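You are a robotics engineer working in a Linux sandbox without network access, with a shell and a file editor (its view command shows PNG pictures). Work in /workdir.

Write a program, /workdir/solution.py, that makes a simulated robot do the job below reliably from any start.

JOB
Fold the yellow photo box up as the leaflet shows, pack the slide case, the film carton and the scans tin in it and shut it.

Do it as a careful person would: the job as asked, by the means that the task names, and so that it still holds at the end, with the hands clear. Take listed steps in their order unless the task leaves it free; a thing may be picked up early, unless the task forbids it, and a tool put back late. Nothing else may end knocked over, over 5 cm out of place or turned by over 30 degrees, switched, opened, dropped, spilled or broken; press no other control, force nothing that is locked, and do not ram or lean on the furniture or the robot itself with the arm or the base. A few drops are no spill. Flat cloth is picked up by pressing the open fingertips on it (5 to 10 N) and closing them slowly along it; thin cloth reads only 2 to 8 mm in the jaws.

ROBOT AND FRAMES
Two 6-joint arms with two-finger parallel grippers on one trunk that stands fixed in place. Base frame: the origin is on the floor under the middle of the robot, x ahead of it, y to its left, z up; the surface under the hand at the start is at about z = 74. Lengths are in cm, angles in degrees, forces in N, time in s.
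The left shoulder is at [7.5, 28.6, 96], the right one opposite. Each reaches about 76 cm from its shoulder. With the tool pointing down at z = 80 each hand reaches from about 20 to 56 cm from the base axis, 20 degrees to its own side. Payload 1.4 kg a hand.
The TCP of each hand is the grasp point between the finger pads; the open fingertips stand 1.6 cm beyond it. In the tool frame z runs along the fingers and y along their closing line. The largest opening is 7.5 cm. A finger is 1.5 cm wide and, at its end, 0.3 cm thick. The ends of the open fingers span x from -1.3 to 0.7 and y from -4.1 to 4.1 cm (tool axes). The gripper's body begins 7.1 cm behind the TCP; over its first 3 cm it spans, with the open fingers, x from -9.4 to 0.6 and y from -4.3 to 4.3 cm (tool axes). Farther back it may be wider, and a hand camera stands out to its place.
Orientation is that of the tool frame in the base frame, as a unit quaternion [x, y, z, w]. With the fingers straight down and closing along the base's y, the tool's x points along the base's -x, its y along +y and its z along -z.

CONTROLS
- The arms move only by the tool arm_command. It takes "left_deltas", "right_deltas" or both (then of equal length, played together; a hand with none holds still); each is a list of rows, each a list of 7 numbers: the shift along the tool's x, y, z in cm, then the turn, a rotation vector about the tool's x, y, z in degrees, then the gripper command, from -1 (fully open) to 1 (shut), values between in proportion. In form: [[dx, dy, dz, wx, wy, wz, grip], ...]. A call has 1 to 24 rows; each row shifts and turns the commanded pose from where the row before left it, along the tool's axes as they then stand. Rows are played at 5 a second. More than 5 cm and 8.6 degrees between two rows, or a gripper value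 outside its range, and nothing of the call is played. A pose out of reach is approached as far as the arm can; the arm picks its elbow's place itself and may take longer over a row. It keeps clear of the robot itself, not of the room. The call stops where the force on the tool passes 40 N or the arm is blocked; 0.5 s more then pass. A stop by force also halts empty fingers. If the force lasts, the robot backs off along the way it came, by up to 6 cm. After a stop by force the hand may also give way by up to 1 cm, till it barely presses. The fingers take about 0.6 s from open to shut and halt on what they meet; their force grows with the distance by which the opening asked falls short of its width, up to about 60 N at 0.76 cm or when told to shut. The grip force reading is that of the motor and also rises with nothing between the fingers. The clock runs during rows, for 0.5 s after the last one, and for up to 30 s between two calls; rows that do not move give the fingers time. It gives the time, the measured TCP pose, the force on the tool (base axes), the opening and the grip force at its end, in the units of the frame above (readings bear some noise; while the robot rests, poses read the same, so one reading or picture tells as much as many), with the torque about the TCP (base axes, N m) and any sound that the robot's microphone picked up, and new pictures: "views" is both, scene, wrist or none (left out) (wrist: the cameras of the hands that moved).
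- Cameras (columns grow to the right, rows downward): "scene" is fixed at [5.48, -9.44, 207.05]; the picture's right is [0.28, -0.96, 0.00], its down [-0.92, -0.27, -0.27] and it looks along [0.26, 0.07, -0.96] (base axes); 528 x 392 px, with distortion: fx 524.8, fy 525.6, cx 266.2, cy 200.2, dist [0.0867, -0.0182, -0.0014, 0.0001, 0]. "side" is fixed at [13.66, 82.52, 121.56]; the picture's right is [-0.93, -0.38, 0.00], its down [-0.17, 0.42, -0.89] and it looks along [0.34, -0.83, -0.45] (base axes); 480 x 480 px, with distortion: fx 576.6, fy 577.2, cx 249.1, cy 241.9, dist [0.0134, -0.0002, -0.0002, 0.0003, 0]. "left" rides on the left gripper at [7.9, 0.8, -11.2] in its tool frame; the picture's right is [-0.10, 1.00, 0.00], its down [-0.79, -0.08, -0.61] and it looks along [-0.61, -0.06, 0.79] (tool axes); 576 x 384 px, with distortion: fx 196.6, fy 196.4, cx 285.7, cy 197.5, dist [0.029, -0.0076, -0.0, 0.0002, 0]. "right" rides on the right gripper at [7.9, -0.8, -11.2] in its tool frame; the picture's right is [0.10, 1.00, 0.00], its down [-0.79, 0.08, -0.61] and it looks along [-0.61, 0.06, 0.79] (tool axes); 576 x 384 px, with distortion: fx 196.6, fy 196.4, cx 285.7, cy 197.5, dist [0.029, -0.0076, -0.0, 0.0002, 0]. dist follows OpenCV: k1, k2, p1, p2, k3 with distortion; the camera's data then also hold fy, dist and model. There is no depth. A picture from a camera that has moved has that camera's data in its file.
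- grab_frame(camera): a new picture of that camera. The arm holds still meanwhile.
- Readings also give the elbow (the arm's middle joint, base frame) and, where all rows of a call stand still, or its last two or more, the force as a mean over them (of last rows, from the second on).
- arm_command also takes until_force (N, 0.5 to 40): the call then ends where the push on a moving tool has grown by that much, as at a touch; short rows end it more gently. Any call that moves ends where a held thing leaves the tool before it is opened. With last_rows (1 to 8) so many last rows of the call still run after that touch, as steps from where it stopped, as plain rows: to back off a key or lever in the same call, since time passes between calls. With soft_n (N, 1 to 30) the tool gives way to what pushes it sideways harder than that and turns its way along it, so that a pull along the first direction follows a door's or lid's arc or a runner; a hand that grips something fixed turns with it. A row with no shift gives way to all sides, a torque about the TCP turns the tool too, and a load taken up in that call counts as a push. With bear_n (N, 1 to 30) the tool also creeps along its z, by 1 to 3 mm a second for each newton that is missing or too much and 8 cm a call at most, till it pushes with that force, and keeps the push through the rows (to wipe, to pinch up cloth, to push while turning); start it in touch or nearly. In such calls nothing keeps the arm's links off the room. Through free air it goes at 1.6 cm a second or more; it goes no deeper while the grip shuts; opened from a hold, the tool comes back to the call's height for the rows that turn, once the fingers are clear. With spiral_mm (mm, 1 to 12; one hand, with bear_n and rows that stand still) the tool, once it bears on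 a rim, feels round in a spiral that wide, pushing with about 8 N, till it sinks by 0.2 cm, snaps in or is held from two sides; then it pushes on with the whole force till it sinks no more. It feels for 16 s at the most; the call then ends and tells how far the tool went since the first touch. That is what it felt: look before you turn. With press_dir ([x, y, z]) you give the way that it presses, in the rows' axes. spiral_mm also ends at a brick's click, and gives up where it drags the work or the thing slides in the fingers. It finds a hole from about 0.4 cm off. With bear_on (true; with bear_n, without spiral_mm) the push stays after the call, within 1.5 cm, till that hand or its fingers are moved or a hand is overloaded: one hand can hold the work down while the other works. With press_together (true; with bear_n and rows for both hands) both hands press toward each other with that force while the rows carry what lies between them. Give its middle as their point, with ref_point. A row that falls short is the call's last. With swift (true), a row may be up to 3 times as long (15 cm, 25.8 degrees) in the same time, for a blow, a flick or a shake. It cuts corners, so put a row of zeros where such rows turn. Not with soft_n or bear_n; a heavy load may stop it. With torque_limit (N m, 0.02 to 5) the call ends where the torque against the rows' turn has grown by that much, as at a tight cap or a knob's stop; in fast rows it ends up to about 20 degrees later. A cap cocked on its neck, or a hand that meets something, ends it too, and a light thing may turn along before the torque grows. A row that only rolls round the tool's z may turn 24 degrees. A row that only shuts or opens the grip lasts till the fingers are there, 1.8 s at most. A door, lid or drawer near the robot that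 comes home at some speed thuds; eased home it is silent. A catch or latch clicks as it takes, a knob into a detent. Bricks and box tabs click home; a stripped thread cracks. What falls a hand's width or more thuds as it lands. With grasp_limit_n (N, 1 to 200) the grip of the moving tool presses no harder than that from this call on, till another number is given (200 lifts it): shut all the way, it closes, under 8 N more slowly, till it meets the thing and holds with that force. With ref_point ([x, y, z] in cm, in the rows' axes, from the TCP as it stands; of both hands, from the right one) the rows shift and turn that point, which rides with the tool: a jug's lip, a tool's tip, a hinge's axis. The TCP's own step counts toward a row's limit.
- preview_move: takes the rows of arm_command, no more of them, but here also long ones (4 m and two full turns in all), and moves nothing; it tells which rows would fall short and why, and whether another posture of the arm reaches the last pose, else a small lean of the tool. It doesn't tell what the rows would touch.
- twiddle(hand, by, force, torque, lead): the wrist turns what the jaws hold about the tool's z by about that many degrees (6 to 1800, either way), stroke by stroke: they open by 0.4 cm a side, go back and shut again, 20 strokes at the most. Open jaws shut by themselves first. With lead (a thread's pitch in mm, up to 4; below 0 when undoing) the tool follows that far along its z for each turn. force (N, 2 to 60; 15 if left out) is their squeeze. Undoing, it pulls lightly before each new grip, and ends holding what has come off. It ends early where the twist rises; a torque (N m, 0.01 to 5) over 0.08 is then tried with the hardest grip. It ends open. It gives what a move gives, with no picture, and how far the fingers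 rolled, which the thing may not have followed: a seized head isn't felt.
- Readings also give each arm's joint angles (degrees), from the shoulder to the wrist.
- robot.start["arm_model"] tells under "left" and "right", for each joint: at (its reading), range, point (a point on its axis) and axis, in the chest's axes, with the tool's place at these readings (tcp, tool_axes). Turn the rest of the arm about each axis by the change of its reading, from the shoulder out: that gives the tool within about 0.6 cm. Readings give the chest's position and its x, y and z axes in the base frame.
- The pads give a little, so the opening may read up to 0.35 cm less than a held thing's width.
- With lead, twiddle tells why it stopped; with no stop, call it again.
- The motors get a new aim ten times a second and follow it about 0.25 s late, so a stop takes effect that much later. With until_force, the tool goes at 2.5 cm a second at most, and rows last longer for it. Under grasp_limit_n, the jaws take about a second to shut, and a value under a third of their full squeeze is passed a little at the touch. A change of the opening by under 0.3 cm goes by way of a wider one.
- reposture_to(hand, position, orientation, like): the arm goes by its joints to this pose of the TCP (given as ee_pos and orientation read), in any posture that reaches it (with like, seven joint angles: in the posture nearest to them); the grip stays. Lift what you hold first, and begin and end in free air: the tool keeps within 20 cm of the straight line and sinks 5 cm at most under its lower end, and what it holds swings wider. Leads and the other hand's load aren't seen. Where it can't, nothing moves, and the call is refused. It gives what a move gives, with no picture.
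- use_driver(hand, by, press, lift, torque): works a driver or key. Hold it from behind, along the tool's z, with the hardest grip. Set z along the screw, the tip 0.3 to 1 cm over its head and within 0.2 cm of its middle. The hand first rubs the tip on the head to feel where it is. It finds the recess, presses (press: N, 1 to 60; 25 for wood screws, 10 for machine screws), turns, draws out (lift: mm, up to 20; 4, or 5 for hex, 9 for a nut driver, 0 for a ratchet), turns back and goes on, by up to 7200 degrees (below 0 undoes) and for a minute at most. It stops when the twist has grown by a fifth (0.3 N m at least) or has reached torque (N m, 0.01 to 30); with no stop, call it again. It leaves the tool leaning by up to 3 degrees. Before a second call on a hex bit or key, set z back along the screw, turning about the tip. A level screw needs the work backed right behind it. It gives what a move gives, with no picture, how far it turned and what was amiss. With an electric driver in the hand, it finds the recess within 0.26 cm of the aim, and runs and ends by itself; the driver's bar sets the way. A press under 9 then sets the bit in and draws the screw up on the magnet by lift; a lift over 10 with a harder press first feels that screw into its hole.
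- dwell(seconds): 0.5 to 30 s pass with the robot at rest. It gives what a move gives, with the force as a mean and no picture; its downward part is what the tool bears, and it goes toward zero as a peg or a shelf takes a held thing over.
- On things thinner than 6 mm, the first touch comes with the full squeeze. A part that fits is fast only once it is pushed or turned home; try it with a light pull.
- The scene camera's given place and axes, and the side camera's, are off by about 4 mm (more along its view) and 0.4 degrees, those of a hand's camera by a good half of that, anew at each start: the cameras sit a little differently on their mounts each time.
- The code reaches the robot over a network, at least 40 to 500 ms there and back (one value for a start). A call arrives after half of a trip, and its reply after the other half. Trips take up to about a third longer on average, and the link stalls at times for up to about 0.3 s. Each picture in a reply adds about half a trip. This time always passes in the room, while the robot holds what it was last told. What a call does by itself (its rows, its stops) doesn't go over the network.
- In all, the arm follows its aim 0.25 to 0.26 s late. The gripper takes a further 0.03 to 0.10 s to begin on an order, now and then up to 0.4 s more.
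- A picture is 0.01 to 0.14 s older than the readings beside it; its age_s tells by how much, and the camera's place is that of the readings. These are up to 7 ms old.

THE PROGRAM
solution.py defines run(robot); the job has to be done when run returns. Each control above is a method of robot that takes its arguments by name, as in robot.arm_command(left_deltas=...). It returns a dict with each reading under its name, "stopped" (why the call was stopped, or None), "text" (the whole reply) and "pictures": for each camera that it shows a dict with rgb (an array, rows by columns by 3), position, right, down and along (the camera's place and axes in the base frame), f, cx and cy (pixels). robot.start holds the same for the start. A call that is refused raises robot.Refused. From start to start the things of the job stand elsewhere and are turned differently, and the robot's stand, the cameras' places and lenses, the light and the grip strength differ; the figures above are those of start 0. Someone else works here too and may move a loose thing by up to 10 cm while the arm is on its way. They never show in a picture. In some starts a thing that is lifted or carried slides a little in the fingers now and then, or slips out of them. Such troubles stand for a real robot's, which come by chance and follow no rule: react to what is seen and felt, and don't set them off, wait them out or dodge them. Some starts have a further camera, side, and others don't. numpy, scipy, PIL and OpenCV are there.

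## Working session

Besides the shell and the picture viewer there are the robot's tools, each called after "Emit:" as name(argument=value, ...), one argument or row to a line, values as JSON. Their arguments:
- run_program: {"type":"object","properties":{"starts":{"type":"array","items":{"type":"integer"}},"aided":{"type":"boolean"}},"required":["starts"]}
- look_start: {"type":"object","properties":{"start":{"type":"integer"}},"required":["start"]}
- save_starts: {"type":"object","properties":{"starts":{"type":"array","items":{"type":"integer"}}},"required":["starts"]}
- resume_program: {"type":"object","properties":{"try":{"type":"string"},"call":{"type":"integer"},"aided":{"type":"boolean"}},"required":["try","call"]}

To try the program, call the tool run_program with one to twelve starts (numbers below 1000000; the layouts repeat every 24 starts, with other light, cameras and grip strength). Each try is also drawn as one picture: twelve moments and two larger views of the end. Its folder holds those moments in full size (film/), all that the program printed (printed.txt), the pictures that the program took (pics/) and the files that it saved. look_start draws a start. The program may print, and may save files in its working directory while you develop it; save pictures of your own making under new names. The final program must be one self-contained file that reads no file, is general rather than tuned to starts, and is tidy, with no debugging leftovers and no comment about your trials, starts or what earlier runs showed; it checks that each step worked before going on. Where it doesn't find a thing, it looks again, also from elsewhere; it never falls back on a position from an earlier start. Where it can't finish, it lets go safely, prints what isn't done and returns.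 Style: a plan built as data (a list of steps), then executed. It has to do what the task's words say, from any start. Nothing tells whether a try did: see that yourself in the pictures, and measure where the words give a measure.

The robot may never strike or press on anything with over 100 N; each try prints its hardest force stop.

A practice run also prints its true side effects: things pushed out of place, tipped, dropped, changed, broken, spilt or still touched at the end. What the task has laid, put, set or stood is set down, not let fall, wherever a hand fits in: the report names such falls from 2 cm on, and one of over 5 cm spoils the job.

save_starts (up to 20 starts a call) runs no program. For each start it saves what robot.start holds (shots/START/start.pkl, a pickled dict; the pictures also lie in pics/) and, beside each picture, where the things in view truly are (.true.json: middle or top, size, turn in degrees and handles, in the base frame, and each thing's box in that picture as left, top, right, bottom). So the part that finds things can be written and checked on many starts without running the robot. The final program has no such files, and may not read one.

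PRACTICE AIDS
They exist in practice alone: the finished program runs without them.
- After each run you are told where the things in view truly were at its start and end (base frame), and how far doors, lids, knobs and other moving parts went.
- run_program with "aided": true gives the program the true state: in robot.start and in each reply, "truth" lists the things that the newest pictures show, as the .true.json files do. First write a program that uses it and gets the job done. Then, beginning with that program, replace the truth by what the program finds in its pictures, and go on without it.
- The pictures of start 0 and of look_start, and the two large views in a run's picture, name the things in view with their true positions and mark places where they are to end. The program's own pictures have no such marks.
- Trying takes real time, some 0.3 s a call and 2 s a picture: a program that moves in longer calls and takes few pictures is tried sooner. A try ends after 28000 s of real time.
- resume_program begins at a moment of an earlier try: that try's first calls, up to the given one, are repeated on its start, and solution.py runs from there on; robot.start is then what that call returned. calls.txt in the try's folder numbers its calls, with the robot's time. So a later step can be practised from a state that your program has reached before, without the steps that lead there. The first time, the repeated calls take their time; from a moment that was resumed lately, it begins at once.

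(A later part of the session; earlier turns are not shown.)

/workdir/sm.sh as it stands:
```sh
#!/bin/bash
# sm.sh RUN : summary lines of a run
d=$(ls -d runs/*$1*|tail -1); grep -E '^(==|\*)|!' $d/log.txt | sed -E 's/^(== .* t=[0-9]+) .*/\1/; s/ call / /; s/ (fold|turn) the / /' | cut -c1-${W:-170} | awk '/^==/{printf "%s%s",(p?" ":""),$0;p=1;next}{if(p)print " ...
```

```bash
cd /workdir
for s in 21 13; do echo "#### $s"; W=150 ./sm.sh 046_start$s; done
```

```text
#### 21
* things sl[28.6 -33.1 -26.7]e[0.5 -0.8 0.3] fi[49.7 -25.5 -38.0]e[0.7 -0.2 0.0] sc[34.2 -20.5 0.0]e[0.6 -0.3 -90.0]
* box [36.0 9.1 19.4] leaflet [57.0 16.0 -1.8] edge [18, 18, 18] 3s
== right side up 7 t=3 == left side up 50 t=86 == lift the edge of the inner wall 80 t=149 == left back ear in 96 t=176
* things sl[28.5 -33.2 -26.7]e[0.4 -0.9 0.3] fi[49.6 -25.6 -38.0]e[0.6 -0.3 0.0] sc[34.1 -20.6 0.0]e[0.5 -0.4 -90.0]
* place [36 8 0] 12s
* carried [35.5 8.1 -0.1]
== right back ear in 119 t=231 == left front ear in 132 t=254 == right front ear in 146 t=281 == front wall up 159 t=303 == set the left side upright 173 t=329 == set the right side upright 185 t=350 == roll the inner wall over the ears 198 t=371
* decide 1 FW=51 WT=44 IW=59 LS=89 RS=90 LFE=90 RFE=90 LBE=92 RBE=85 
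* RECOVER Failed('the inner wall sprang out again')
* things sl[28.4 -32.8 -26.7]e[0.3 -0.5 0.3] fi[49.5 -25.4 -38.0]e[0.5 -0.1 0.0] sc[33.9 -20.4 0.0]e[0.3 -0.2 -90.0]
* decide 1 FW=50 WT=46 IW=61 LS=89 RS=90 LFE=90 RFE=90 LBE=92 RBE=85 
* RECOVER Failed('the inner wall sprang out again')
* things sl[28.4 -33.0 -26.7]e[0.3 -0.7 0.3] fi[49.6 -25.4 -38.0]e[0.6 -0.1 0.0] sc[34.0 -20.4 0.0]e[0.4 -0.2 -90.0]
* decide 1 FW=51 WT=45 IW=61 LS=89 RS=90 LFE=90 RFE=90 LBE=92 RBE=85 
* RECOVER Failed('the inner wall sprang out again')
* things sl[28.5 -33.0 -26.7]e[0.4 -0.7 0.3] fi[49.6 -25.4 -38.0]e[0.6 -0.1 0.0] sc[34.1 -20.4 0.0]e[0.5 -0.2 -90.0]
* decide 1 FW=51 WT=45 IW=61 LS=89 RS=90 LFE=90 RFE=90 LBE=91 RBE=84 
* RECOVER Failed('the inner wall sprang out again')
* things sl[28.5 -33.0 -26.7]e[0.4 -0.7 0.3] fi[49.6 -25.4 -38.0]e[0.6 -0.1 0.0] sc[34.1 -20.4 0.0]e[0.5 -0.2 -90.0]
* decide 1 FW=51 WT=46 IW=61 LS=89 RS=90 LFE=90 RFE=90 LBE=91 RBE=84 
* RECOVER Failed('the inner wall sprang out again')
* things sl[28.5 -32.9 -26.7]e[0.4 -0.6 0.3] fi[49.7 -25.3 -38.0]e[0.7 -0.0 0.0] sc[34.1 -20.3 0.0]e[0.5 -0.1 -90.0]
* decide 1 FW=51 WT=46 IW=61 LS=89 RS=89 LFE=90 RFE=90 LBE=92 RBE=84 
* RECOVER Failed('the inner wall sprang out again')
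* things sl[28.5 -32.9 -26.7]e[0.4 -0.6 0.3] fi[49.7 -25.3 -38.0]e[0.7 -0.0 0.0] sc[34.1 -20.4 0.0]e[0.5 -0.2 -90.0]
== END 363 t=619
Stopped: the box is out of reach. Not done: roll the inner wall over the ears; press the tabs into their slots; fold the left wing up; fold the right wing up; fold the flap up; fold the back wall up; 
#### 13
* things sl[29.4 -26.3 33.8]e[1.0 -0.0 1.8] fi[30.5 -11.8 -66.1]e[0.9 0.1 -0.1] sc[44.6 -14.6 0.0]e[1.1 0.1 -45.0]
* box [36.4 13.9 22.5] leaflet [53.3 10.0 6.2] edge [21, 18, 16] 3s
== left side up 7 t=3 == right side up 40 t=73 == lift the edge of the inner wall 80 t=145 == left back ear in 100 t=174
* things sl[29.7 -26.4 33.8]e[1.3 -0.1 1.8] fi[30.8 -11.8 -66.1]e[1.2 0.1 -0.1] sc[44.8 -14.6 0.0]e[1.3 0.1 -45.0]
* place [34 12 5] 46s
* aside film carton right [40.0 -26.0 0.0] 4.8 tilt 0 skew 0
* spot sl[29.7 -26.4 33.8]e[1.3 -0.1 1.8] fi[30.9 -12.9 -66.1]e[1.3 -1.0 -0.1] sc[44.8 -14.6 0.0]e[1.3 0.1 -45.0]
* spot sl[29.7 -26.4 33.8]e[1.3 -0.1 1.8] fi[39.2 -25.8 0.0]e[0.9 -0.3 0.0] sc[44.8 -14.6 0.0]e[1.3 0.1 -45.0]
* carried [33.9 12.4 5.4]
== right back ear in 137 t=266 == left front ear in 150 t=289 == right front ear in 164 t=315 == front wall up 179 t=342
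181 r [-5.4 -18.2 8.9] F[-3 0 0] g0.0 !the left forearm leant on something, up to 54 N | hardest press of base, trunk or arm so far: 52 N | stopped ( 
184 l [-0.0 4.0 7.3] F[-0 -0 0] g0.0 !hardest press of base, trunk or arm so far: 52 N 
185 l [-0.1 4.0 0.3] F[-1 0 1] g0.0 !hardest press of base, trunk or arm so far: 52 N 
188 r a0.1 I[13.2 5.7] r-41 F[1 1 -0] g0.0 !hardest press of base, trunk or arm so far: 52 N 
190 r a0.1 I[13.1 0.7] r-41 F[-1 1 2] g0.0 !hardest press of base, trunk or arm so far: 52 N 
191 r a-0.0 I[-1.9 8.8] r-30 F[3 3 2] g0.0 !hardest press of base, trunk or arm so far: 52 N FW=90 WT=7 IW=32
192 r a-0.0 I[-1.9 8.8] r-30 F[1 3 2] g0.0 !hardest press of base, trunk or arm so far: 52 N 
193 r a-0.1 I[8.1 12.0] r-30 F[-0 -0 -2] g0.0 !hardest press of base, trunk or arm so far: 52 N FW=47 WT=1 IW=22
== set the left side upright 194 t=370
195 l [0.5 3.7 8.6] F[1 0 -3] g0.0 !hardest press of base, trunk or arm so far: 52 N 
198 l [4.4 10.2 7.3] F[-1 0 0] g0.0 !hardest press of base, trunk or arm so far: 52 N 
199 l [4.4 10.2 0.2] F[-1 1 1] g0.0 !hardest press of base, trunk or arm so far: 52 N 
203 r a0.1 I[-1.6 8.5] O[3.8 8.1] r-4 F[-1 2 1] g5.5 !hardest press of base, trunk or arm so far: 52 N 
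205 r a0.1 I[-5.3 4.3] O[0.1 4.0] r-3 F[-4 4 0] g5.5 !hardest press of base, trunk or arm so far: 52 N LS=92
206 r a0.1 I[-3.4 8.2] O[2.0 7.9] r-4 F[-0 -1 -1] g5.5 !hardest press of base, trunk or arm so far: 52 N LS=85
== set the right side upright 206 t=389
207 l [4.5 9.7 8.3] F[-1 -0 -2] g0.0 !hardest press of base, trunk or arm so far: 52 N 
212 r [-4.6 0.1 7.4] F[-0 -1 0] g0.0 !hardest press of base, trunk or arm so far: 52 N 
213 r [-4.6 0.1 0.5] F[-0 0 1] g0.0 !hardest press of base, trunk or arm so far: 52 N 
216 l a-0.1 I[-1.6 9.2] O[3.8 8.1] r-4 F[-3 -4 -0] g5.5 !hardest press of base, trunk or arm so far: 52 N 
218 l a-0.0 I[-5.3 5.0] O[0.1 3.9] r-4 F[2 4 -2] g5.5 !hardest press of base, trunk or arm so far: 52 N RS=91
219 l a-0.2 I[-3.5 9.1] O[1.9 7.9] r-4 F[-0 -0 -3] g5.5 !hardest press of base, trunk or arm so far: 52 N RS=88 B=33.8,12.6,5
== roll the inner wall over the ears 219 t=410
220 r [-4.2 0.3 7.7] F[1 -0 -2] g0.0 !hardest press of base, trunk or arm so far: 52 N 
223 l [-0.1 4.1 12.2] F[1 -1 1] g7.5 !hardest press of base, trunk or arm so far: 52 N 
225 l [-0.1 3.9 7.2] F[-1 -1 1] g7.5 !hardest press of base, trunk or arm so far: 52 N 
226 l [-0.0 4.0 5.3] F[1 -0 1] g7.5 !hardest press of base, trunk or arm so far: 52 N 
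229 r a-0.0 I[7.9 10.7] O[12.9 7.3] r-34 F[0 0 0] g6.0 !hardest press of base, trunk or arm so far: 52 N LBE=113 RBE=107
231 r a-0.1 I[7.5 7.6] O[12.4 4.2] r-34 F[0 -0 1] g6.0 !hardest press of base, trunk or arm so far: 52 N 
232 r a-0.1 I[-3.6 5.0] O[1.8 4.3] r-8 F[2 3 5] g5.4 !hardest press of base, trunk or arm so far: 52 N FW=91 WT=59 IW=48
233 r a-0.1 I[-3.4 4.2] O[0.8 3.8] r-4 F[1 2 4] g4.2 !hardest press of base, trunk or arm so far: 52 N RFE=95 WT=64 IW=56
234 l [0.1 2.5 11.2] F[-1 0 -1] g7.5 !hardest press of base, trunk or arm so far: 52 N LS=88 RS=88 RFE=93 LBE=90 RBE=83 FW=90 WT=65
235 r a-0.1 I[-3.3 3.1] O[0.4 3.1] r1 F[2 4 5] g3.7 !hardest press of base, trunk or arm so far: 52 N LFE=93 WT=77 IW=58
236 r a0.0 I[-2.7 2.2] O[0.5 2.2] r1 F[-0 2 6] g3.2 !hardest press of base, trunk or arm so far: 52 N LS=89 RS=89 LFE=92 RFE=92 WT=86 IW=62
237 r a0.0 I[-2.2 1.3] O[0.2 1.3] r0 F[-3 -2 9] g2.5 !hardest press of base, trunk or arm so far: 52 N LS=90 RS=90 LFE=90 RFE=90 FW=89 WT=94 IW=67 B=3
238 r a-0.0 I[-1.1 1.6] O[-0.2 1.6] r2 F[-3 -0 1] g0.9 !hardest press of base, trunk or arm so far: 52 N LS=88 RS=88 LBE=89 RBE=82 FW=90 WT=70 IW=110 
239 r a-0.2 I[-1.2 1.6] O[-0.1 1.8] r8 F[3 5 12] g1.1 !hardest press of base, trunk or arm so far: 52 N RS=89 WT=76 IW=104 BW=2 B=33.7,13.5,7,z74.4,t2
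240 r a-0.4 I[-0.2 0.8] O[2.1 1.3] r13 F[5 5 1] g2.3 !hardest press of base, trunk or arm so far: 52 N LS=89 WT=77 IW=102 BW=0 B=33.8,12.1,6
241 r a-0.2 I[-1.2 0.5] O[5.9 2.6] r16 F[-6 -1 8] g7.5 !hardest press of base, trunk or arm so far: 52 N B=33.7,12.3,6
242 r a0.0 I[-1.5 9.0] O[6.0 9.0] r-0 F[-2 -3 -0] g7.5 !hardest press of base, trunk or arm so far: 52 N B=33.6,12.4,6
* decide 0 FW=89 WT=75 IW=103 LS=91 RS=91 LFE=90 RFE=90 LBE=90 RBE=85 
== press the tabs into their slots 243 t=448
246 l a0.0 I[-0.5 8.0] r0 F[-0 -0 0] g0.0 !hardest press of base, trunk or arm so far: 52 N 
248 l a-0.0 I[-0.4 6.3] r0 F[1 -1 2] g0.0 !hardest press of base, trunk or arm so far: 52 N 
249 l a-0.2 I[-0.4 5.6] r0 F[1 -0 12] g0.0 !heard: click, click | hardest press of base, trunk or arm so far: 52 N WT=81 IW=98
250 l a-0.2 I[-0.4 5.6] r0 F[-1 1 16] g0.0 !hardest press of base, trunk or arm so far: 52 N WT=82 IW=97
251 l a-0.2 I[-0.4 5.5] r0 F[1 1 23] g0.0 !hardest press of base, trunk or arm so far: 52 N WT=86 IW=93
252 l a-0.1 I[-0.5 8.0] r-0 F[0 -0 -1] g0.0 !hardest press of base, trunk or arm so far: 52 N WT=87 IW=92 B=33.7,12.4,6
== left wing up 252 t=463
* things sl[29.5 -26.5 33.8]e[1.1 -0.2 1.8] fi[39.3 -25.6 1.4]e[1.0 -0.1 1.4] sc[44.6 -14.7 0.0]e[1.1 0.0 -45.0]
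* place [32 4 -5] 1s
256 r a0.2 I[-2.3 7.6] O[2.2 7.6] r-0 F[-4 2 -0] g4.5 !hardest press of base, trunk or arm so far: 52 N 
258 r a-0.1 I[-2.2 3.1] O[2.3 3.2] r0 F[-0 1 0] g4.5 !hardest press of base, trunk or arm so far: 52 N 
259 r a0.1 I[-0.3 2.9] r-0 F[1 -0 2] g0.3 !hardest press of base, trunk or arm so far: 52 N B=33.9,12.4,6
260 r a-6.3 I[2.5 3.1] r-0 F[4 -2 -2] g0.3 !hardest press of base, trunk or arm so far: 52 N B=31.7,4.1,-5
261 r a-0.2 I[-2.3 7.4] O[2.2 7.4] r0 F[0 -0 -1] g4.5 !hardest press of base, trunk or arm so far: 52 N 
* carried [32.5 4.1 -5.4]
265 l a0.1 I[-0.6 7.2] O[5.8 6.8] r-4 F[1 -1 -0] g6.5 !hardest press of base, trunk or arm so far: 52 N 
267 l a-0.0 I[-0.3 1.3] O[6.1 1.0] r-3 F[1 -1 0] g6.5 !hardest press of base, trunk or arm so far: 52 N 
268 l a0.1 I[-0.6 0.4] O[5.8 -0.0] r-4 F[1 -2 8] g6.5 !hardest press of base, trunk or arm so far: 52 N 
269 l a0.4 I[0.4 0.1] O[4.5 -0.1] r-2 F[0 1 20] g4.1 !hardest press of base, trunk or arm so far: 52 N B=31.7,4.3,-5
270 l a0.6 I[0.2 0.3] O[3.7 2.0] r26 F[-2 2 19] g4.0 !hardest press of base, trunk or arm so far: 52 N LW=29 B=31.7,4.4,-5
271 l a-0.2 I[0.6 2.1] O[7.9 3.6] r12 F[1 0 1] g7.5 !hardest press of base, trunk or arm so far: 52 N | stopped in row 10 (left hand): the arm was blo
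273 l a-0.1 I[-1.6 1.2] O[5.8 1.6] r3 F[-0 -2 -2] g7.5 !hardest press of base, trunk or arm so far: 52 N 
274 l a-0.1 I[-2.0 0.3] O[5.5 0.5] r2 F[1 1 4] g7.5 !hardest press of base, trunk or arm so far: 52 N 
275 l a-0.1 I[-2.0 0.2] O[5.5 0.4] r2 F[2 3 12] g7.4 !hardest press of base, trunk or arm so far: 52 N 
276 l a0.1 I[-1.5 0.1] O[4.0 0.3] r2 F[-1 1 18] g5.5 !hardest press of base, trunk or arm so far: 52 N 
277 l a-0.1 I[-0.8 0.5] O[3.5 3.9] r38 F[-1 1 -0] g5.5 !hardest press of base, trunk or arm so far: 52 N | stopped in row 9 (left hand): the force on 
278 l a0.1 I[-1.5 1.8] O[5.9 1.4] r-3 F[-1 -1 -0] g7.5 !hardest press of base, trunk or arm so far: 52 N 
280 l a-0.0 I[-1.5 1.9] O[5.9 1.5] r-3 F[1 -1 -1] g7.5 !hardest press of base, trunk or arm so far: 52 N 
282 l a0.1 I[-3.5 0.7] O[4.0 0.3] r-3 F[-0 1 1] g7.5 !hardest press of base, trunk or arm so far: 52 N 
283 l a0.0 I[-3.1 0.1] O[4.4 -0.1] r-2 F[8 -2 32] g7.5 !hardest press of base, trunk or arm so far: 52 N 
284 l a0.1 I[-3.1 0.3] O[4.0 0.1] r-2 F[4 -4 17] g7.1 !hardest press of base, trunk or arm so far: 52 N | stopped in row 3 (left hand): the force on t
285 l a-0.1 I[-2.7 2.2] O[4.8 2.3] r1 F[0 -2 -2] g7.5 !hardest press of base, trunk or arm so far: 52 N LW=24 B=31.6,4.2,-5
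288 l a0.0 I[-2.4 1.3] O[5.1 1.4] r1 F[-0 -0 0] g7.5 !hardest press of base, trunk or arm so far: 52 N 
289 l a0.1 I[-2.7 0.4] O[4.8 0.4] r-0 F[-0 0 2] g7.5 !hardest press of base, trunk or arm so far: 52 N 
290 l a0.0 I[-2.7 0.3] O[4.8 0.3] r-0 F[4 4 16] g7.5 !hardest press of base, trunk or arm so far: 52 N 
291 l a0.1 I[-2.1 0.3] O[4.0 0.3] r1 F[3 1 18] g6.1 !hardest press of base, trunk or arm so far: 52 N LW=25 B=31.5,4.2,-5
292 l a0.2 I[-1.9 0.3] O[-0.0 2.3] r47 F[-1 3 13] g2.8 !hardest press of base, trunk or arm so far: 52 N LW=113
293 l a0.1 I[-1.8 2.6] O[5.7 2.5] r-0 F[0 -2 -0] g7.5 !hardest press of base, trunk or arm so far: 52 N LW=58
295 l a-0.0 I[-3.3 1.1] O[3.4 1.1] r-0 F[1 2 1] g6.7 !hardest press of base, trunk or arm so far: 52 N 
296 l a-0.0 I[-3.3 0.4] O[3.3 0.4] r-0 F[1 -1 3] g6.6 !hardest press of base, trunk or arm so far: 52 N 
297 l a-0.0 I[-3.3 0.3] O[3.3 0.3] r-0 F[2 3 13] g6.6 !hardest press of base, trunk or arm so far: 52 N 
298 l a0.1 I[-3.1 0.2] O[0.6 0.3] r1 F[-0 3 23] g3.7 !hardest press of base, trunk or arm so far: 52 N LW=81
299 l a0.1 I[-3.2 0.3] O[-2.5 1.0] r44 F[-0 -1 14] g1.0 !hardest press of base, trunk or arm so far: 52 N LW=157
300 l a0.1 I[-3.2 0.3] O[-2.5 1.0] r44 F[1 -1 14] g1.0 !hardest press of base, trunk or arm so far: 52 N 
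301 l a-0.0 I[-3.3 2.5] O[4.2 2.4] r-0 F[0 -1 -1] g7.5 !hardest press of base, trunk or arm so far: 52 N LW=94 B=31.4,4.2,-5
303 l a0.1 I[-3.6 8.4] O[3.9 8.3] r-1 F[-1 1 -2] g7.5 !hardest press of base, trunk or arm so far: 52 N 
== right wing up 303 t=555
305 l a0.2 I[-0.7 7.3] O[5.8 6.9] r-4 F[-0 -1 1] g6.5 !hardest press of base, trunk or arm so far: 52 N 
307 l a-0.0 I[-0.9 1.4] O[5.6 1.0] r-4 F[0 -1 1] g6.5 !hardest press of base, trunk or arm so far: 52 N 
308 l a0.0 I[-0.6 0.5] O[5.9 0.1] r-4 F[0 -1 1] g6.5 !hardest press of base, trunk or arm so far: 52 N 
309 l a-0.0 I[-0.6 0.5] O[5.8 0.1] r-4 F[1 -0 6] g6.5 !hardest press of base, trunk or arm so far: 52 N 
310 l a-0.1 I[-0.6 0.4] O[5.8 0.0] r-3 F[1 0 12] g6.5 !hardest press of base, trunk or arm so far: 52 N 
311 l a0.1 I[0.2 0.2] O[4.6 0.0] r-2 F[-0 1 15] g4.4 !hardest press of base, trunk or arm so far: 52 N RW=1 B=31.5,4.2,-5
312 l a0.2 I[0.0 0.2] O[3.7 2.0] r26 F[-4 4 12] g4.1 !hardest press of base, trunk or arm so far: 52 N RW=30
313 l a-0.0 I[0.2 2.5] O[7.6 2.5] r0 F[-0 -3 0] g7.5 !hardest press of base, trunk or arm so far: 52 N RW=9 B=31.4,4.0,-5
315 l a-0.0 I[-1.6 1.4] O[5.9 1.1] r-2 F[0 1 1] g7.5 !hardest press of base, trunk or arm so far: 52 N 
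316 l a-0.0 I[-1.5 0.5] O[6.0 0.3] r-2 F[-0 0 2] g7.5 !hardest press of base, trunk or arm so far: 52 N 
317 l a-0.1 I[-1.5 0.4] O[5.9 0.1] r-2 F[-0 -1 1] g7.5 !hardest press of base, trunk or arm so far: 52 N 
318 l a-0.1 I[-1.6 0.3] O[5.8 0.0] r-2 F[1 2 6] g7.5 !hardest press of base, trunk or arm so far: 52 N 
319 l a-0.2 I[-1.6 0.2] O[5.8 0.0] r-2 F[2 2 13] g7.5 !hardest press of base, trunk or arm so far: 52 N B=31.4,4.1,-5
320 l a0.0 I[-1.3 0.1] O[4.4 -0.0] r-1 F[-0 -3 19] g5.7 !hardest press of base, trunk or arm so far: 52 N RW=10
321 l a-0.1 I[-2.0 -0.5] O[1.4 2.7] r42 F[-2 7 16] g4.7 !hardest press of base, trunk or arm so far: 52 N RW=68
322 l a0.1 I[-1.9 2.5] O[5.5 2.5] r0 F[-1 -3 0] g7.5 !hardest press of base, trunk or arm so far: 52 N RW=32 B=30.9,3.9,-4
324 l a-0.0 I[-3.1 1.3] O[4.3 1.2] r-0 F[1 3 -2] g7.5 !hardest press of base, trunk or arm so far: 52 N 
325 l a0.1 I[-2.8 0.4] O[4.7 0.4] r0 F[0 -0 2] g7.5 !hardest press of base, trunk or arm so far: 52 N 
326 l a0.1 I[-2.8 0.3] O[4.6 0.4] r0 F[1 2 5] g7.5 !hardest press of base, trunk or arm so far: 52 N 
327 l a0.1 I[-2.8 0.3] O[4.6 0.3] r0 F[1 -2 9] g7.5 !hardest press of base, trunk or arm so far: 52 N 
328 l a0.2 I[-2.7 0.2] O[3.8 0.2] r1 F[1 -1 21] g6.5 !hardest press of base, trunk or arm so far: 52 N RW=33
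329 l a0.1 I[-3.5 -0.4] O[-2.7 0.3] r42 F[-3 1 19] g1.0 !hardest press of base, trunk or arm so far: 52 N RW=155
330 l a-0.0 I[-3.4 2.6] O[4.1 2.6] r-0 F[0 -4 0] g7.5 !hardest press of base, trunk or arm so far: 52 N RW=78 B=31.2,4.0,-5
332 l a-0.1 I[-3.5 1.3] O[2.5 1.4] r0 F[-0 -0 1] g6.0 !hardest press of base, trunk or arm so far: 52 N 
333 l a0.0 I[-3.0 0.4] O[2.2 0.5] r0 F[-0 -0 1] g5.1 !hardest press of base, trunk or arm so far: 52 N 
334 l a0.0 I[-3.0 0.3] O[2.1 0.4] r0 F[0 1 5] g5.1 !hardest press of base, trunk or arm so far: 52 N 
335 l a-0.0 I[-3.0 0.3] O[2.1 0.3] r0 F[0 0 10] g5.1 !hardest press of base, trunk or arm so far: 52 N 
336 l a0.2 I[-3.0 0.2] O[0.1 0.3] r1 F[1 0 21] g3.0 !hardest press of base, trunk or arm so far: 52 N RW=93
337 l a-0.0 I[-4.0 -0.5] O[-3.2 0.1] r41 F[-2 8 21] g1.0 !hardest press of base, trunk or arm so far: 52 N RW=158
338 l a-0.0 I[-4.0 -0.5] O[-3.2 0.1] r41 F[-2 7 21] g1.0 !hardest press of base, trunk or arm so far: 52 N 
339 l a-0.1 I[-3.8 2.5] O[3.7 2.5] r0 F[1 -4 1] g7.5 !hardest press of base, trunk or arm so far: 52 N RW=94
341 l a-0.0 I[-4.0 8.4] O[3.5 8.4] r0 F[0 0 -2] g7.5 !hardest press of base, trunk or arm so far: 52 N 
== flap up 341 t=627
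343 l a-0.2 I[-0.7 7.2] O[5.8 6.7] r-4 F[-0 -0 -0] g6.5 !hardest press of base, trunk or arm so far: 52 N 
345 l a-0.1 I[-0.6 1.2] O[5.9 0.8] r-4 F[0 -0 1] g6.5 !hardest press of base, trunk or arm so far: 52 N 
346 l a-0.1 I[-0.5 0.6] O[5.9 0.1] r-4 F[-2 -0 10] g6.5 !hardest press of base, trunk or arm so far: 52 N 
347 l a-0.1 I[0.3 0.3] O[4.7 0.1] r-2 F[1 1 14] g4.4 !hardest press of base, trunk or arm so far: 52 N FLAP=1 B=31.2,4.2,-5
348 l a-0.1 I[0.0 0.4] O[3.8 2.1] r25 F[-2 2 18] g4.2 !hardest press of base, trunk or arm so far: 52 N FLAP=29
349 l a-0.0 I[0.0 2.6] O[7.5 2.6] r0 F[-2 -2 0] g7.5 !hardest press of base, trunk or arm so far: 52 N FLAP=9
351 l a0.2 I[-1.6 1.2] O[5.5 0.8] r-3 F[-2 -0 2] g7.2 !hardest press of base, trunk or arm so far: 52 N 
352 l a0.0 I[-1.6 0.5] O[5.5 0.1] r-3 F[-2 -2 10] g7.1 !hardest press of base, trunk or arm so far: 52 N 
353 l a0.0 I[-0.8 0.3] O[4.5 0.1] r-2 F[0 1 18] g5.3 !hardest press of base, trunk or arm so far: 52 N B=31.2,4.3,-5
354 l a-0.1 I[-1.2 0.2] O[2.2 3.3] r43 F[2 1 28] g4.6 !hardest press of base, trunk or arm so far: 52 N FLAP=64
355 l a-0.1 I[-1.1 2.7] O[6.4 2.7] r0 F[-2 -1 1] g7.5 !hardest press of base, trunk or arm so far: 52 N FLAP=29
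357 l a-0.1 I[-2.7 1.2] O[4.8 1.2] r-0 F[0 1 2] g7.5 !hardest press of base, trunk or arm so far: 52 N 
358 l a-0.0 I[-2.7 0.5] O[4.8 0.4] r-0 F[-2 0 2] g7.5 !hardest press of base, trunk or arm so far: 52 N 
359 l a-0.1 I[-2.7 0.3] O[4.8 0.3] r-0 F[-0 2 12] g7.5 !hardest press of base, trunk or arm so far: 52 N 
360 l a-0.1 I[-2.5 0.3] O[4.0 0.3] r-0 F[-2 0 22] g6.5 !hardest press of base, trunk or arm so far: 52 N FLAP=31 B=31.2,4.4,-5
361 l a-0.2 I[-2.8 0.2] O[-0.1 2.8] r44 F[1 -5 29] g3.7 !hardest press of base, trunk or arm so far: 52 N FLAP=109
362 l a0.0 I[-2.7 2.6] O[4.8 2.6] r0 F[-1 -2 1] g7.5 !hardest press of base, trunk or arm so far: 52 N FLAP=56 B=31.2,4.6,-5
364 l a0.3 I[-3.0 8.7] O[4.5 8.7] r0 F[-1 0 -1] g7.5 !hardest press of base, trunk or arm so far: 52 N 
== back wall up 364 t=664
366 r [4.0 -6.6 13.0] F[-3 -2 1] g0.0 !hardest press of base, trunk or arm so far: 52 N 
368 r [4.1 -6.6 8.2] F[-1 1 2] g0.0 !hardest press of base, trunk or arm so far: 52 N 
369 r [4.1 -6.6 6.1] F[-2 -1 1] g0.0 !hardest press of base, trunk or arm so far: 52 N 
370 r [4.1 -6.6 5.6] F[1 -0 13] g0.0 !hardest press of base, trunk or arm so far: 52 N 
372 l a-9.7 I[14.8 7.3] O[15.0 7.2] r-33 F[-0 -1 -0] g3.5 / [4.1 -6.6 5.6][1 -1 13] !hardest press of base, trunk or arm so far: 52 N LFE=91 RFE=91
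374 l a-9.7 I[13.6 5.9] O[13.7 5.8] r-33 F[-1 0 1] g3.5 / [4.0 -6.5 5.6][2 -1 12] !hardest press of base, trunk or arm so far: 52 N 
375 l a-10.1 I[11.0 1.9] O[11.1 1.8] r-33 F[-0 2 1] g3.5 / [4.1 -6.5 5.6][1 -0 13] !hardest press of base, trunk or arm so far: 52 N 
376 l a-8.3 I[11.0 1.7] r-33 F[-2 1 2] g0.3 / [4.1 -6.5 5.6][0 0 13] !hardest press of base, trunk or arm so far: 52 N LW=93
377 l a-8.3 I[9.7 6.0] r-10 F[0 -1 -3] g0.3 / [4.0 -6.7 5.6][1 -5 15] !hardest press of base, trunk or arm so far: 52 N FW=91 BW=15 LID=6 LW=92 B=31.2
378 l a-8.5 I[7.2 9.2] r13 F[-1 3 -0] g0.3 / [4.0 -6.8 5.6][1 -4 17] !hardest press of base, trunk or arm so far: 52 N FW=90 BW=30 LID=12 LW=93 B=31.1
379 l a-8.6 I[3.6 11.2] r28 F[-2 4 -1] g0.3 / [4.0 -6.7 5.6][1 -4 16] !hardest press of base, trunk or arm so far: 52 N BW=59 LID=0 B=31.1,4.6,-4,z74.
380 l a-8.7 I[0.2 11.5] r32 F[-2 5 0] g0.3 / [4.0 -6.7 5.6][1 -3 14] !hardest press of base, trunk or arm so far: 52 N LID=-2
381 l a-8.7 I[-2.5 10.9] r34 F[-4 7 -0] g0.3 / [4.1 -6.7 5.6][1 -4 15] !hardest press of base, trunk or arm so far: 52 N LBE=90 LID=1
382 l a-8.8 I[-2.6 10.9] r33 F[-2 4 0] g0.3 / [4.1 -6.6 5.6][2 -3 13] !hardest press of base, trunk or arm so far: 52 N B=31.1,4.5,-3,z74.5,t2
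383 l a-10.0 I[-3.3 10.3] O[-3.0 10.4] r32 F[-1 2 -0] g3.5 / [4.2 -6.5 5.6][-0 0 13] !hardest press of base, trunk or arm so far: 52 N LFE=90 RFE=90 R
384 l a-9.5 I[-3.6 13.1] O[-3.4 13.2] r21 F[-0 -3 0] g3.5 / [4.2 -6.5 5.6][-0 -1 12] !hardest press of base, trunk or arm so far: 52 N 
385 r [4.8 -7.8 11.8] F[0 1 -1] g0.0 / [-7.8 4.1 13.1][2 -2 -1] !hardest press of base, trunk or arm so far: 52 N BW=36 LID=-1 B=31.3,3.9,-4
== pack the slide case 386 t=710
* pack slide case right [-2.6 1.2 90.0] 7.3 tilt 8 skew 0
392 r [-0.4 -31.1 7.9] F[1 1 -0] g7.5 !hardest press of base, trunk or arm so far: 52 N 
* spot sl[29.6 -26.0 32.3]e[1.2 0.3 0.3] fi[39.3 -25.6 1.4]e[1.0 -0.1 1.4] sc[44.6 -14.7 0.0]e[1.1 0.0 -45.0]
394 r [-0.3 -30.7 3.1] F[-1 0 1] g7.5 !hardest press of base, trunk or arm so far: 52 N 
395 r [-0.3 -30.6 0.5] F[0 0 1] g7.5 !hardest press of base, trunk or arm so far: 52 N 
396 r [-0.2 -30.6 0.5] F[1 1 -0] g5.5 !hardest press of base, trunk or arm so far: 52 N sl=28.3,-26.1,75.1,32
397 r [-2.6 1.1 7.8] F[-3 -4 0] g5.5 !hardest press of base, trunk or arm so far: 52 N sl=28.8,4.9,82.7,86,t1
399 r [-2.5 0.9 7.0] F[2 2 0] g5.5 !hardest press of base, trunk or arm so far: 52 N sl=28.7,4.6,81.9,87,t1
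400 r [-2.5 0.9 2.2] F[-1 -0 1] g5.5 !hardest press of base, trunk or arm so far: 52 N sl=28.8,4.7,77.1,87,t1
401 r [-2.5 1.0 0.6] F[-2 -3 -0] g5.5 !hardest press of base, trunk or arm so far: 52 N sl=28.8,4.8,75.5,86,t1
402 r [-2.5 1.2 0.6] F[-2 -3 2] g6.6 !hardest press of base, trunk or arm so far: 52 N sl=28.8,4.8,75.4,86
403 r [-2.5 0.8 7.7] F[1 2 -2] g6.6 !hardest press of base, trunk or arm so far: 52 N 
* spot sl[29.7 5.8 85.7]e[0.9 1.0 -0.3] fi[39.3 -25.6 1.4]e[1.0 -0.1 1.4] sc[44.6 -14.7 0.0]e[1.1 0.0 -45.0]
== pack the film carton 404 t=739
* pack film carton right [3.3 2.3 -0.0] 7.3 tilt 8 skew 0
407 r [8.9 -29.3 9.0] F[1 0 -2] g7.5 !hardest press of base, trunk or arm so far: 52 N 
* spot fi[39.1 -25.7 0.0]e[0.8 -0.2 0.0] sc[44.6 -14.7 0.0]e[1.1 -0.0 -45.0]
409 r [9.0 -29.3 5.9] F[-0 1 1] g7.5 !hardest press of base, trunk or arm so far: 52 N 
410 r [9.0 -29.3 1.7] F[-0 0 1] g7.5 !hardest press of base, trunk or arm so far: 52 N 
411 r [9.0 -29.4 1.6] F[-2 0 2] g3.8 !hardest press of base, trunk or arm so far: 52 N fi=38.3,-25.2,75.9,0
412 r [3.0 2.4 9.2] F[-2 -5 -1] g3.8 !hardest press of base, trunk or arm so far: 52 N fi=34.3,6.5,83.6,-4
414 r [3.2 2.3 8.5] F[1 2 0] g3.8 !hardest press of base, trunk or arm so far: 52 N fi=34.3,6.5,83.0,-4
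415 r [2.9 2.1 3.6] F[-2 -3 7] g3.8 !hardest press of base, trunk or arm so far: 52 N sl=28.8,4.8,75.4,87,t1 fi=34.1,6.2,78.4,-4,t1
416 r [3.0 2.1 3.5] F[1 -1 8] g3.8 !hardest press of base, trunk or arm so far: 52 N B=31.3,3.9,-3 sl=28.8,4.8,75.4,87 fi=34.2,6.3,78.2,-4,t3
417 r [3.5 2.2 2.2] F[2 -1 4] g3.8 !hardest press of base, trunk or arm so far: 52 N B=31.3,4.0,-3 sl=28.8,4.9,75.4,87 fi=34.7,6.3,77.2,-4,t23
418 r [3.4 2.1 2.1] F[1 2 -1] g4.8 !hardest press of base, trunk or arm so far: 52 N sl=28.7,4.9,75.4,87 fi=34.7,6.3,77.2,-4,t24
419 r [3.0 2.1 8.8] F[0 0 -2] g4.8 !hardest press of base, trunk or arm so far: 52 N 
* spot fi[31.4 6.3 8.5]e[-3.3 0.0 12.5] sc[44.6 -14.7 0.0]e[1.1 -0.0 -45.0]
== pack the scans tin 420 t=766
* pack scans tin right [3.7 -2.5 90.0] 7.3 tilt 8 skew 0
423 r [13.5 -18.2 7.7] F[4 3 -0] g7.5 !hardest press of base, trunk or arm so far: 52 N 
* spot sc[44.5 -14.6 0.0]e[1.0 0.1 -45.0]
425 r [13.6 -18.0 2.9] F[-1 1 2] g7.5 !hardest press of base, trunk or arm so far: 52 N sc=42.2,-22.7,74.9,-133
426 r [13.5 -18.0 2.6] F[-2 -2 1] g7.5 !hardest press of base, trunk or arm so far: 52 N 
427 r [13.6 -18.0 0.7] F[-0 -0 2] g7.5 !hardest press of base, trunk or arm so far: 52 N 
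428 r [13.8 -17.9 0.6] F[-2 -1 0] g0.0 !hardest press of base, trunk or arm so far: 52 N 
* RECOVER Failed('the scans tin is not in the jaws')
429 r [13.9 -17.7 8.1] F[1 0 -2] g0.0 !hardest press of base, trunk or arm so far: 52 N 
* things sc[43.2 -22.9 0.0]e[1.0 -0.2 -47.0]
* pack scans tin right [3.7 -2.5 180.0] 7.3 tilt 8 skew 0
435 r [12.2 -25.9 8.0] F[-3 -1 0] g7.5 !hardest press of base, trunk or arm so far: 52 N 
* spot sc[43.0 -23.5 0.0]e[0.8 -0.8 -47.0]
437 r [12.3 -26.4 2.8] F[-0 0 1] g7.5 !hardest press of base, trunk or arm so far: 52 N 
438 r [12.3 -26.7 2.7] F[1 1 1] g7.5 !hardest press of base, trunk or arm so far: 52 N 
439 r [12.1 -26.6 0.6] F[-3 -1 1] g7.5 !hardest press of base, trunk or arm so far: 52 N 
440 r [12.1 -26.6 0.6] F[-2 -1 1] g4.9 !hardest press of base, trunk or arm so far: 52 N sc=42.4,-22.6,75.0,-134
441 r [6.7 -11.5 8.0] F[-3 -2 -0] g4.9 !hardest press of base, trunk or arm so far: 52 N sc=37.5,-7.5,82.4,-22
442 r [3.6 -2.7 7.9] F[-2 -3 -0] g4.9 !hardest press of base, trunk or arm so far: 52 N sc=35.0,1.2,82.4,43
444 r [3.9 -2.8 7.1] F[3 3 -1] g4.9 !hardest press of base, trunk or arm so far: 52 N sc=34.6,1.0,81.2,42
445 r [4.1 -2.2 7.5] F[-2 -3 -0] g4.9 !hardest press of base, trunk or arm so far: 52 N sc=34.8,1.7,81.7,42,t1
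446 r [3.6 -2.9 7.0] F[3 2 -1] g4.9 !hardest press of base, trunk or arm so far: 52 N sc=34.3,1.1,81.2,42,t1
447 r [3.7 -2.9 2.4] F[-1 -1 6] g4.9 !hardest press of base, trunk or arm so far: 52 N sl=28.8,4.9,75.4,87 fi=34.7,6.3,77.3,-4,t24 sc=34.4,1.1,76.7,42
448 r [3.9 -2.9 2.2] F[-1 -1 8] g4.9 !hardest press of base, trunk or arm so far: 52 N fi=34.8,6.3,77.3,-4,t26 sc=34.6,1.1,76.6,42
449 r [4.6 -2.9 2.1] F[1 -0 4] g4.9 !hardest press of base, trunk or arm so far: 52 N fi=35.3,6.3,77.6,-4,t34 sc=35.4,1.0,76.4,41,t2
450 r [4.4 -2.9 2.0] F[1 1 0] g6.0 !hardest press of base, trunk or arm so far: 52 N sl=28.7,4.9,75.4,87 fi=34.6,6.5,76.2,-2 sc=35.5,1.0,75.2,42
451 r [3.3 -2.8 7.7] F[1 0 -1] g6.0 !hardest press of base, trunk or arm so far: 52 N 
* spot sc[35.8 1.5 176.7]e[0.3 0.5 -45.3]
== shut the lid 452 t=816
454 r [-0.1 -7.4 12.4] F[-0 1 0] g0.0 !hardest press of base, trunk or arm so far: 52 N 
456 r [0.1 -7.3 7.5] F[0 -0 3] g0.0 !hardest press of base, trunk or arm so far: 52 N 
457 r [-0.1 -7.4 5.7] F[0 -1 4] g0.0 !hardest press of base, trunk or arm so far: 52 N 
458 r [-0.1 -7.4 5.4] F[1 -4 17] g0.0 !hardest press of base, trunk or arm so far: 52 N LFE=91
460 l a-0.1 I[20.9 12.7] r-38 F[0 1 -0] g0.0 / [-0.1 -7.4 5.4][-0 -3 15] !hardest press of base, trunk or arm so far: 52 N LFE=90
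462 l a-0.1 I[14.6 5.0] r-38 F[-1 0 1] g0.0 / [-0.1 -7.3 5.4][-1 -3 16] !hardest press of base, trunk or arm so far: 52 N fi=34.7,6.5,76.2,-2
463 l a-0.0 I[6.4 8.7] r-40 F[1 1 -2] g0.0 / [-0.1 -7.3 5.4][-1 -3 15] !hardest press of base, trunk or arm so far: 52 N LFE=91 RBE=87 BW=57 LID=1
464 l a0.2 I[2.3 10.7] r-40 F[2 2 -0] g0.0 / [-0.1 -7.3 5.4][-1 -3 15] !hardest press of base, trunk or arm so far: 52 N RBE=89 BW=80 LID=3
465 l a0.0 I[-1.9 10.3] r-39 F[2 4 -1] g0.0 / [-0.1 -7.3 5.4][-2 -5 16] !hardest press of base, trunk or arm so far: 52 N BW=90 LID=24 sc=35.5,1.0,75.
466 l a-0.0 I[-3.3 9.6] r-39 F[-2 3 2] g0.0 / [-0.1 -7.3 5.4][-1 -2 15] !hardest press of base, trunk or arm so far: 52 N LID=39 sc=35.5,1.0,75.2,42
467 l a0.0 I[-4.0 8.9] r-38 F[-0 1 3] g0.0 / [-0.1 -7.3 5.4][-2 -3 14] !hardest press of base, trunk or arm so far: 52 N LID=49
468 l a0.0 I[-4.5 8.1] r-38 F[-1 0 4] g0.0 / [-0.1 -7.3 5.4][-2 -3 15] !hardest press of base, trunk or arm so far: 52 N LID=59
469 l a0.0 I[-4.5 8.1] r-38 F[0 1 2] g0.0 / [-0.1 -7.3 5.4][-1 -3 15] !hardest press of base, trunk or arm so far: 52 N 
470 r [0.1 -11.8 12.3] F[1 1 -1] g0.0 / [0.0 3.2 8.1][0 1 2] !hardest press of base, trunk or arm so far: 52 N RBE=90 LID=58 B=31.3,3.9,-3 sl=28.8,4.8
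472 l a-0.1 I[-4.6 7.5] r-38 F[-2 0 3] g0.0 / [-0.1 -11.8 12.4][-0 0 -0] !hardest press of base, trunk or arm so far: 52 N LID=66
473 r [0.1 -8.7 10.2] F[-3 -2 1] g0.0 / [-0.1 3.0 7.5][-2 1 4] !hardest press of base, trunk or arm so far: 52 N 
474 r [-0.0 -5.7 8.2] F[-1 -5 1] g0.0 / [-0.1 3.3 7.3][-2 4 4] !hardest press of base, trunk or arm so far: 52 N LFE=90 LBE=89 RBE=89 BW=86 LID=74 FLA
475 l a-0.1 I[-4.7 6.9] r-38 F[-1 4 6] g0.0 / [-0.0 -6.0 7.3][0 -4 1] !hardest press of base, trunk or arm so far: 52 N BW=87 LID=76 FLAP=116
476 l a-0.2 I[-5.1 6.6] r-39 F[-1 6 9] g0.0 / [-0.1 -6.8 6.7][0 -4 -0] !hardest press of base, trunk or arm so far: 52 N LBE=90 RBE=90 BW=90 LID=77 FL
477 l a-0.1 I[-5.0 6.5] r-38 F[-0 5 10] g0.0 / [-0.0 -6.9 6.6][-3 -5 -1] !hardest press of base, trunk or arm so far: 52 N LID=79 FLAP=104 sc=35.5,0.8
478 r [-0.0 -11.8 12.2] F[1 0 -1] g0.0 / [-0.1 2.8 6.0][-1 1 3] !hardest press of base, trunk or arm so far: 52 N RBE=89 BW=87 LID=89 FLAP=90
* decide 0 BW=89 LID=87 FLAP=93 
480 l a-0.2 I[-5.2 5.4] r-39 F[-2 6 14] g0.0 / [-0.2 -11.8 12.2][1 0 -2] !hardest press of base, trunk or arm so far: 52 N LS=90 RS=90 LBE=93 RBE=93 B
481 l a-0.2 I[-5.2 5.4] r-39 F[-3 4 11] g0.0 / [-0.2 -11.7 12.2][1 0 -1] !hardest press of base, trunk or arm so far: 52 N sc=35.6,0.7,75.2,42
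482 l a-0.2 I[-5.2 5.3] r-39 F[-1 3 13] g0.0 / [-0.2 -11.7 12.2][0 0 -1] !hardest press of base, trunk or arm so far: 52 N 
483 l a-0.1 I[-5.2 5.3] r-39 F[-2 2 10] g0.0 / [-0.2 -11.7 12.4][0 1 -0] !hardest press of base, trunk or arm so far: 52 N B=31.4,3.6,-4 sl=28.9,4.5,7
484 l a-0.1 I[-4.9 6.3] r-37 F[1 -1 -2] g0.0 / [-0.2 -11.7 12.4][0 -0 -1] !hardest press of base, trunk or arm so far: 52 N LBE=90 RBE=90 BW=88 LID=94
485 l a0.1 I[-2.0 11.8] r-37 F[0 -1 -1] g0.0 / [-0.2 -11.7 12.4][1 -0 0] !hardest press of base, trunk or arm so far: 52 N 
486 l a-0.1 I[-1.9 11.9] r-37 F[0 -0 -1] g0.0 !hardest press of base, trunk or arm so far: 52 N 
* decide 0 BW=86 LID=94 FLAP=88 
== END 489 t=903
The box is folded, packed and shut.
```

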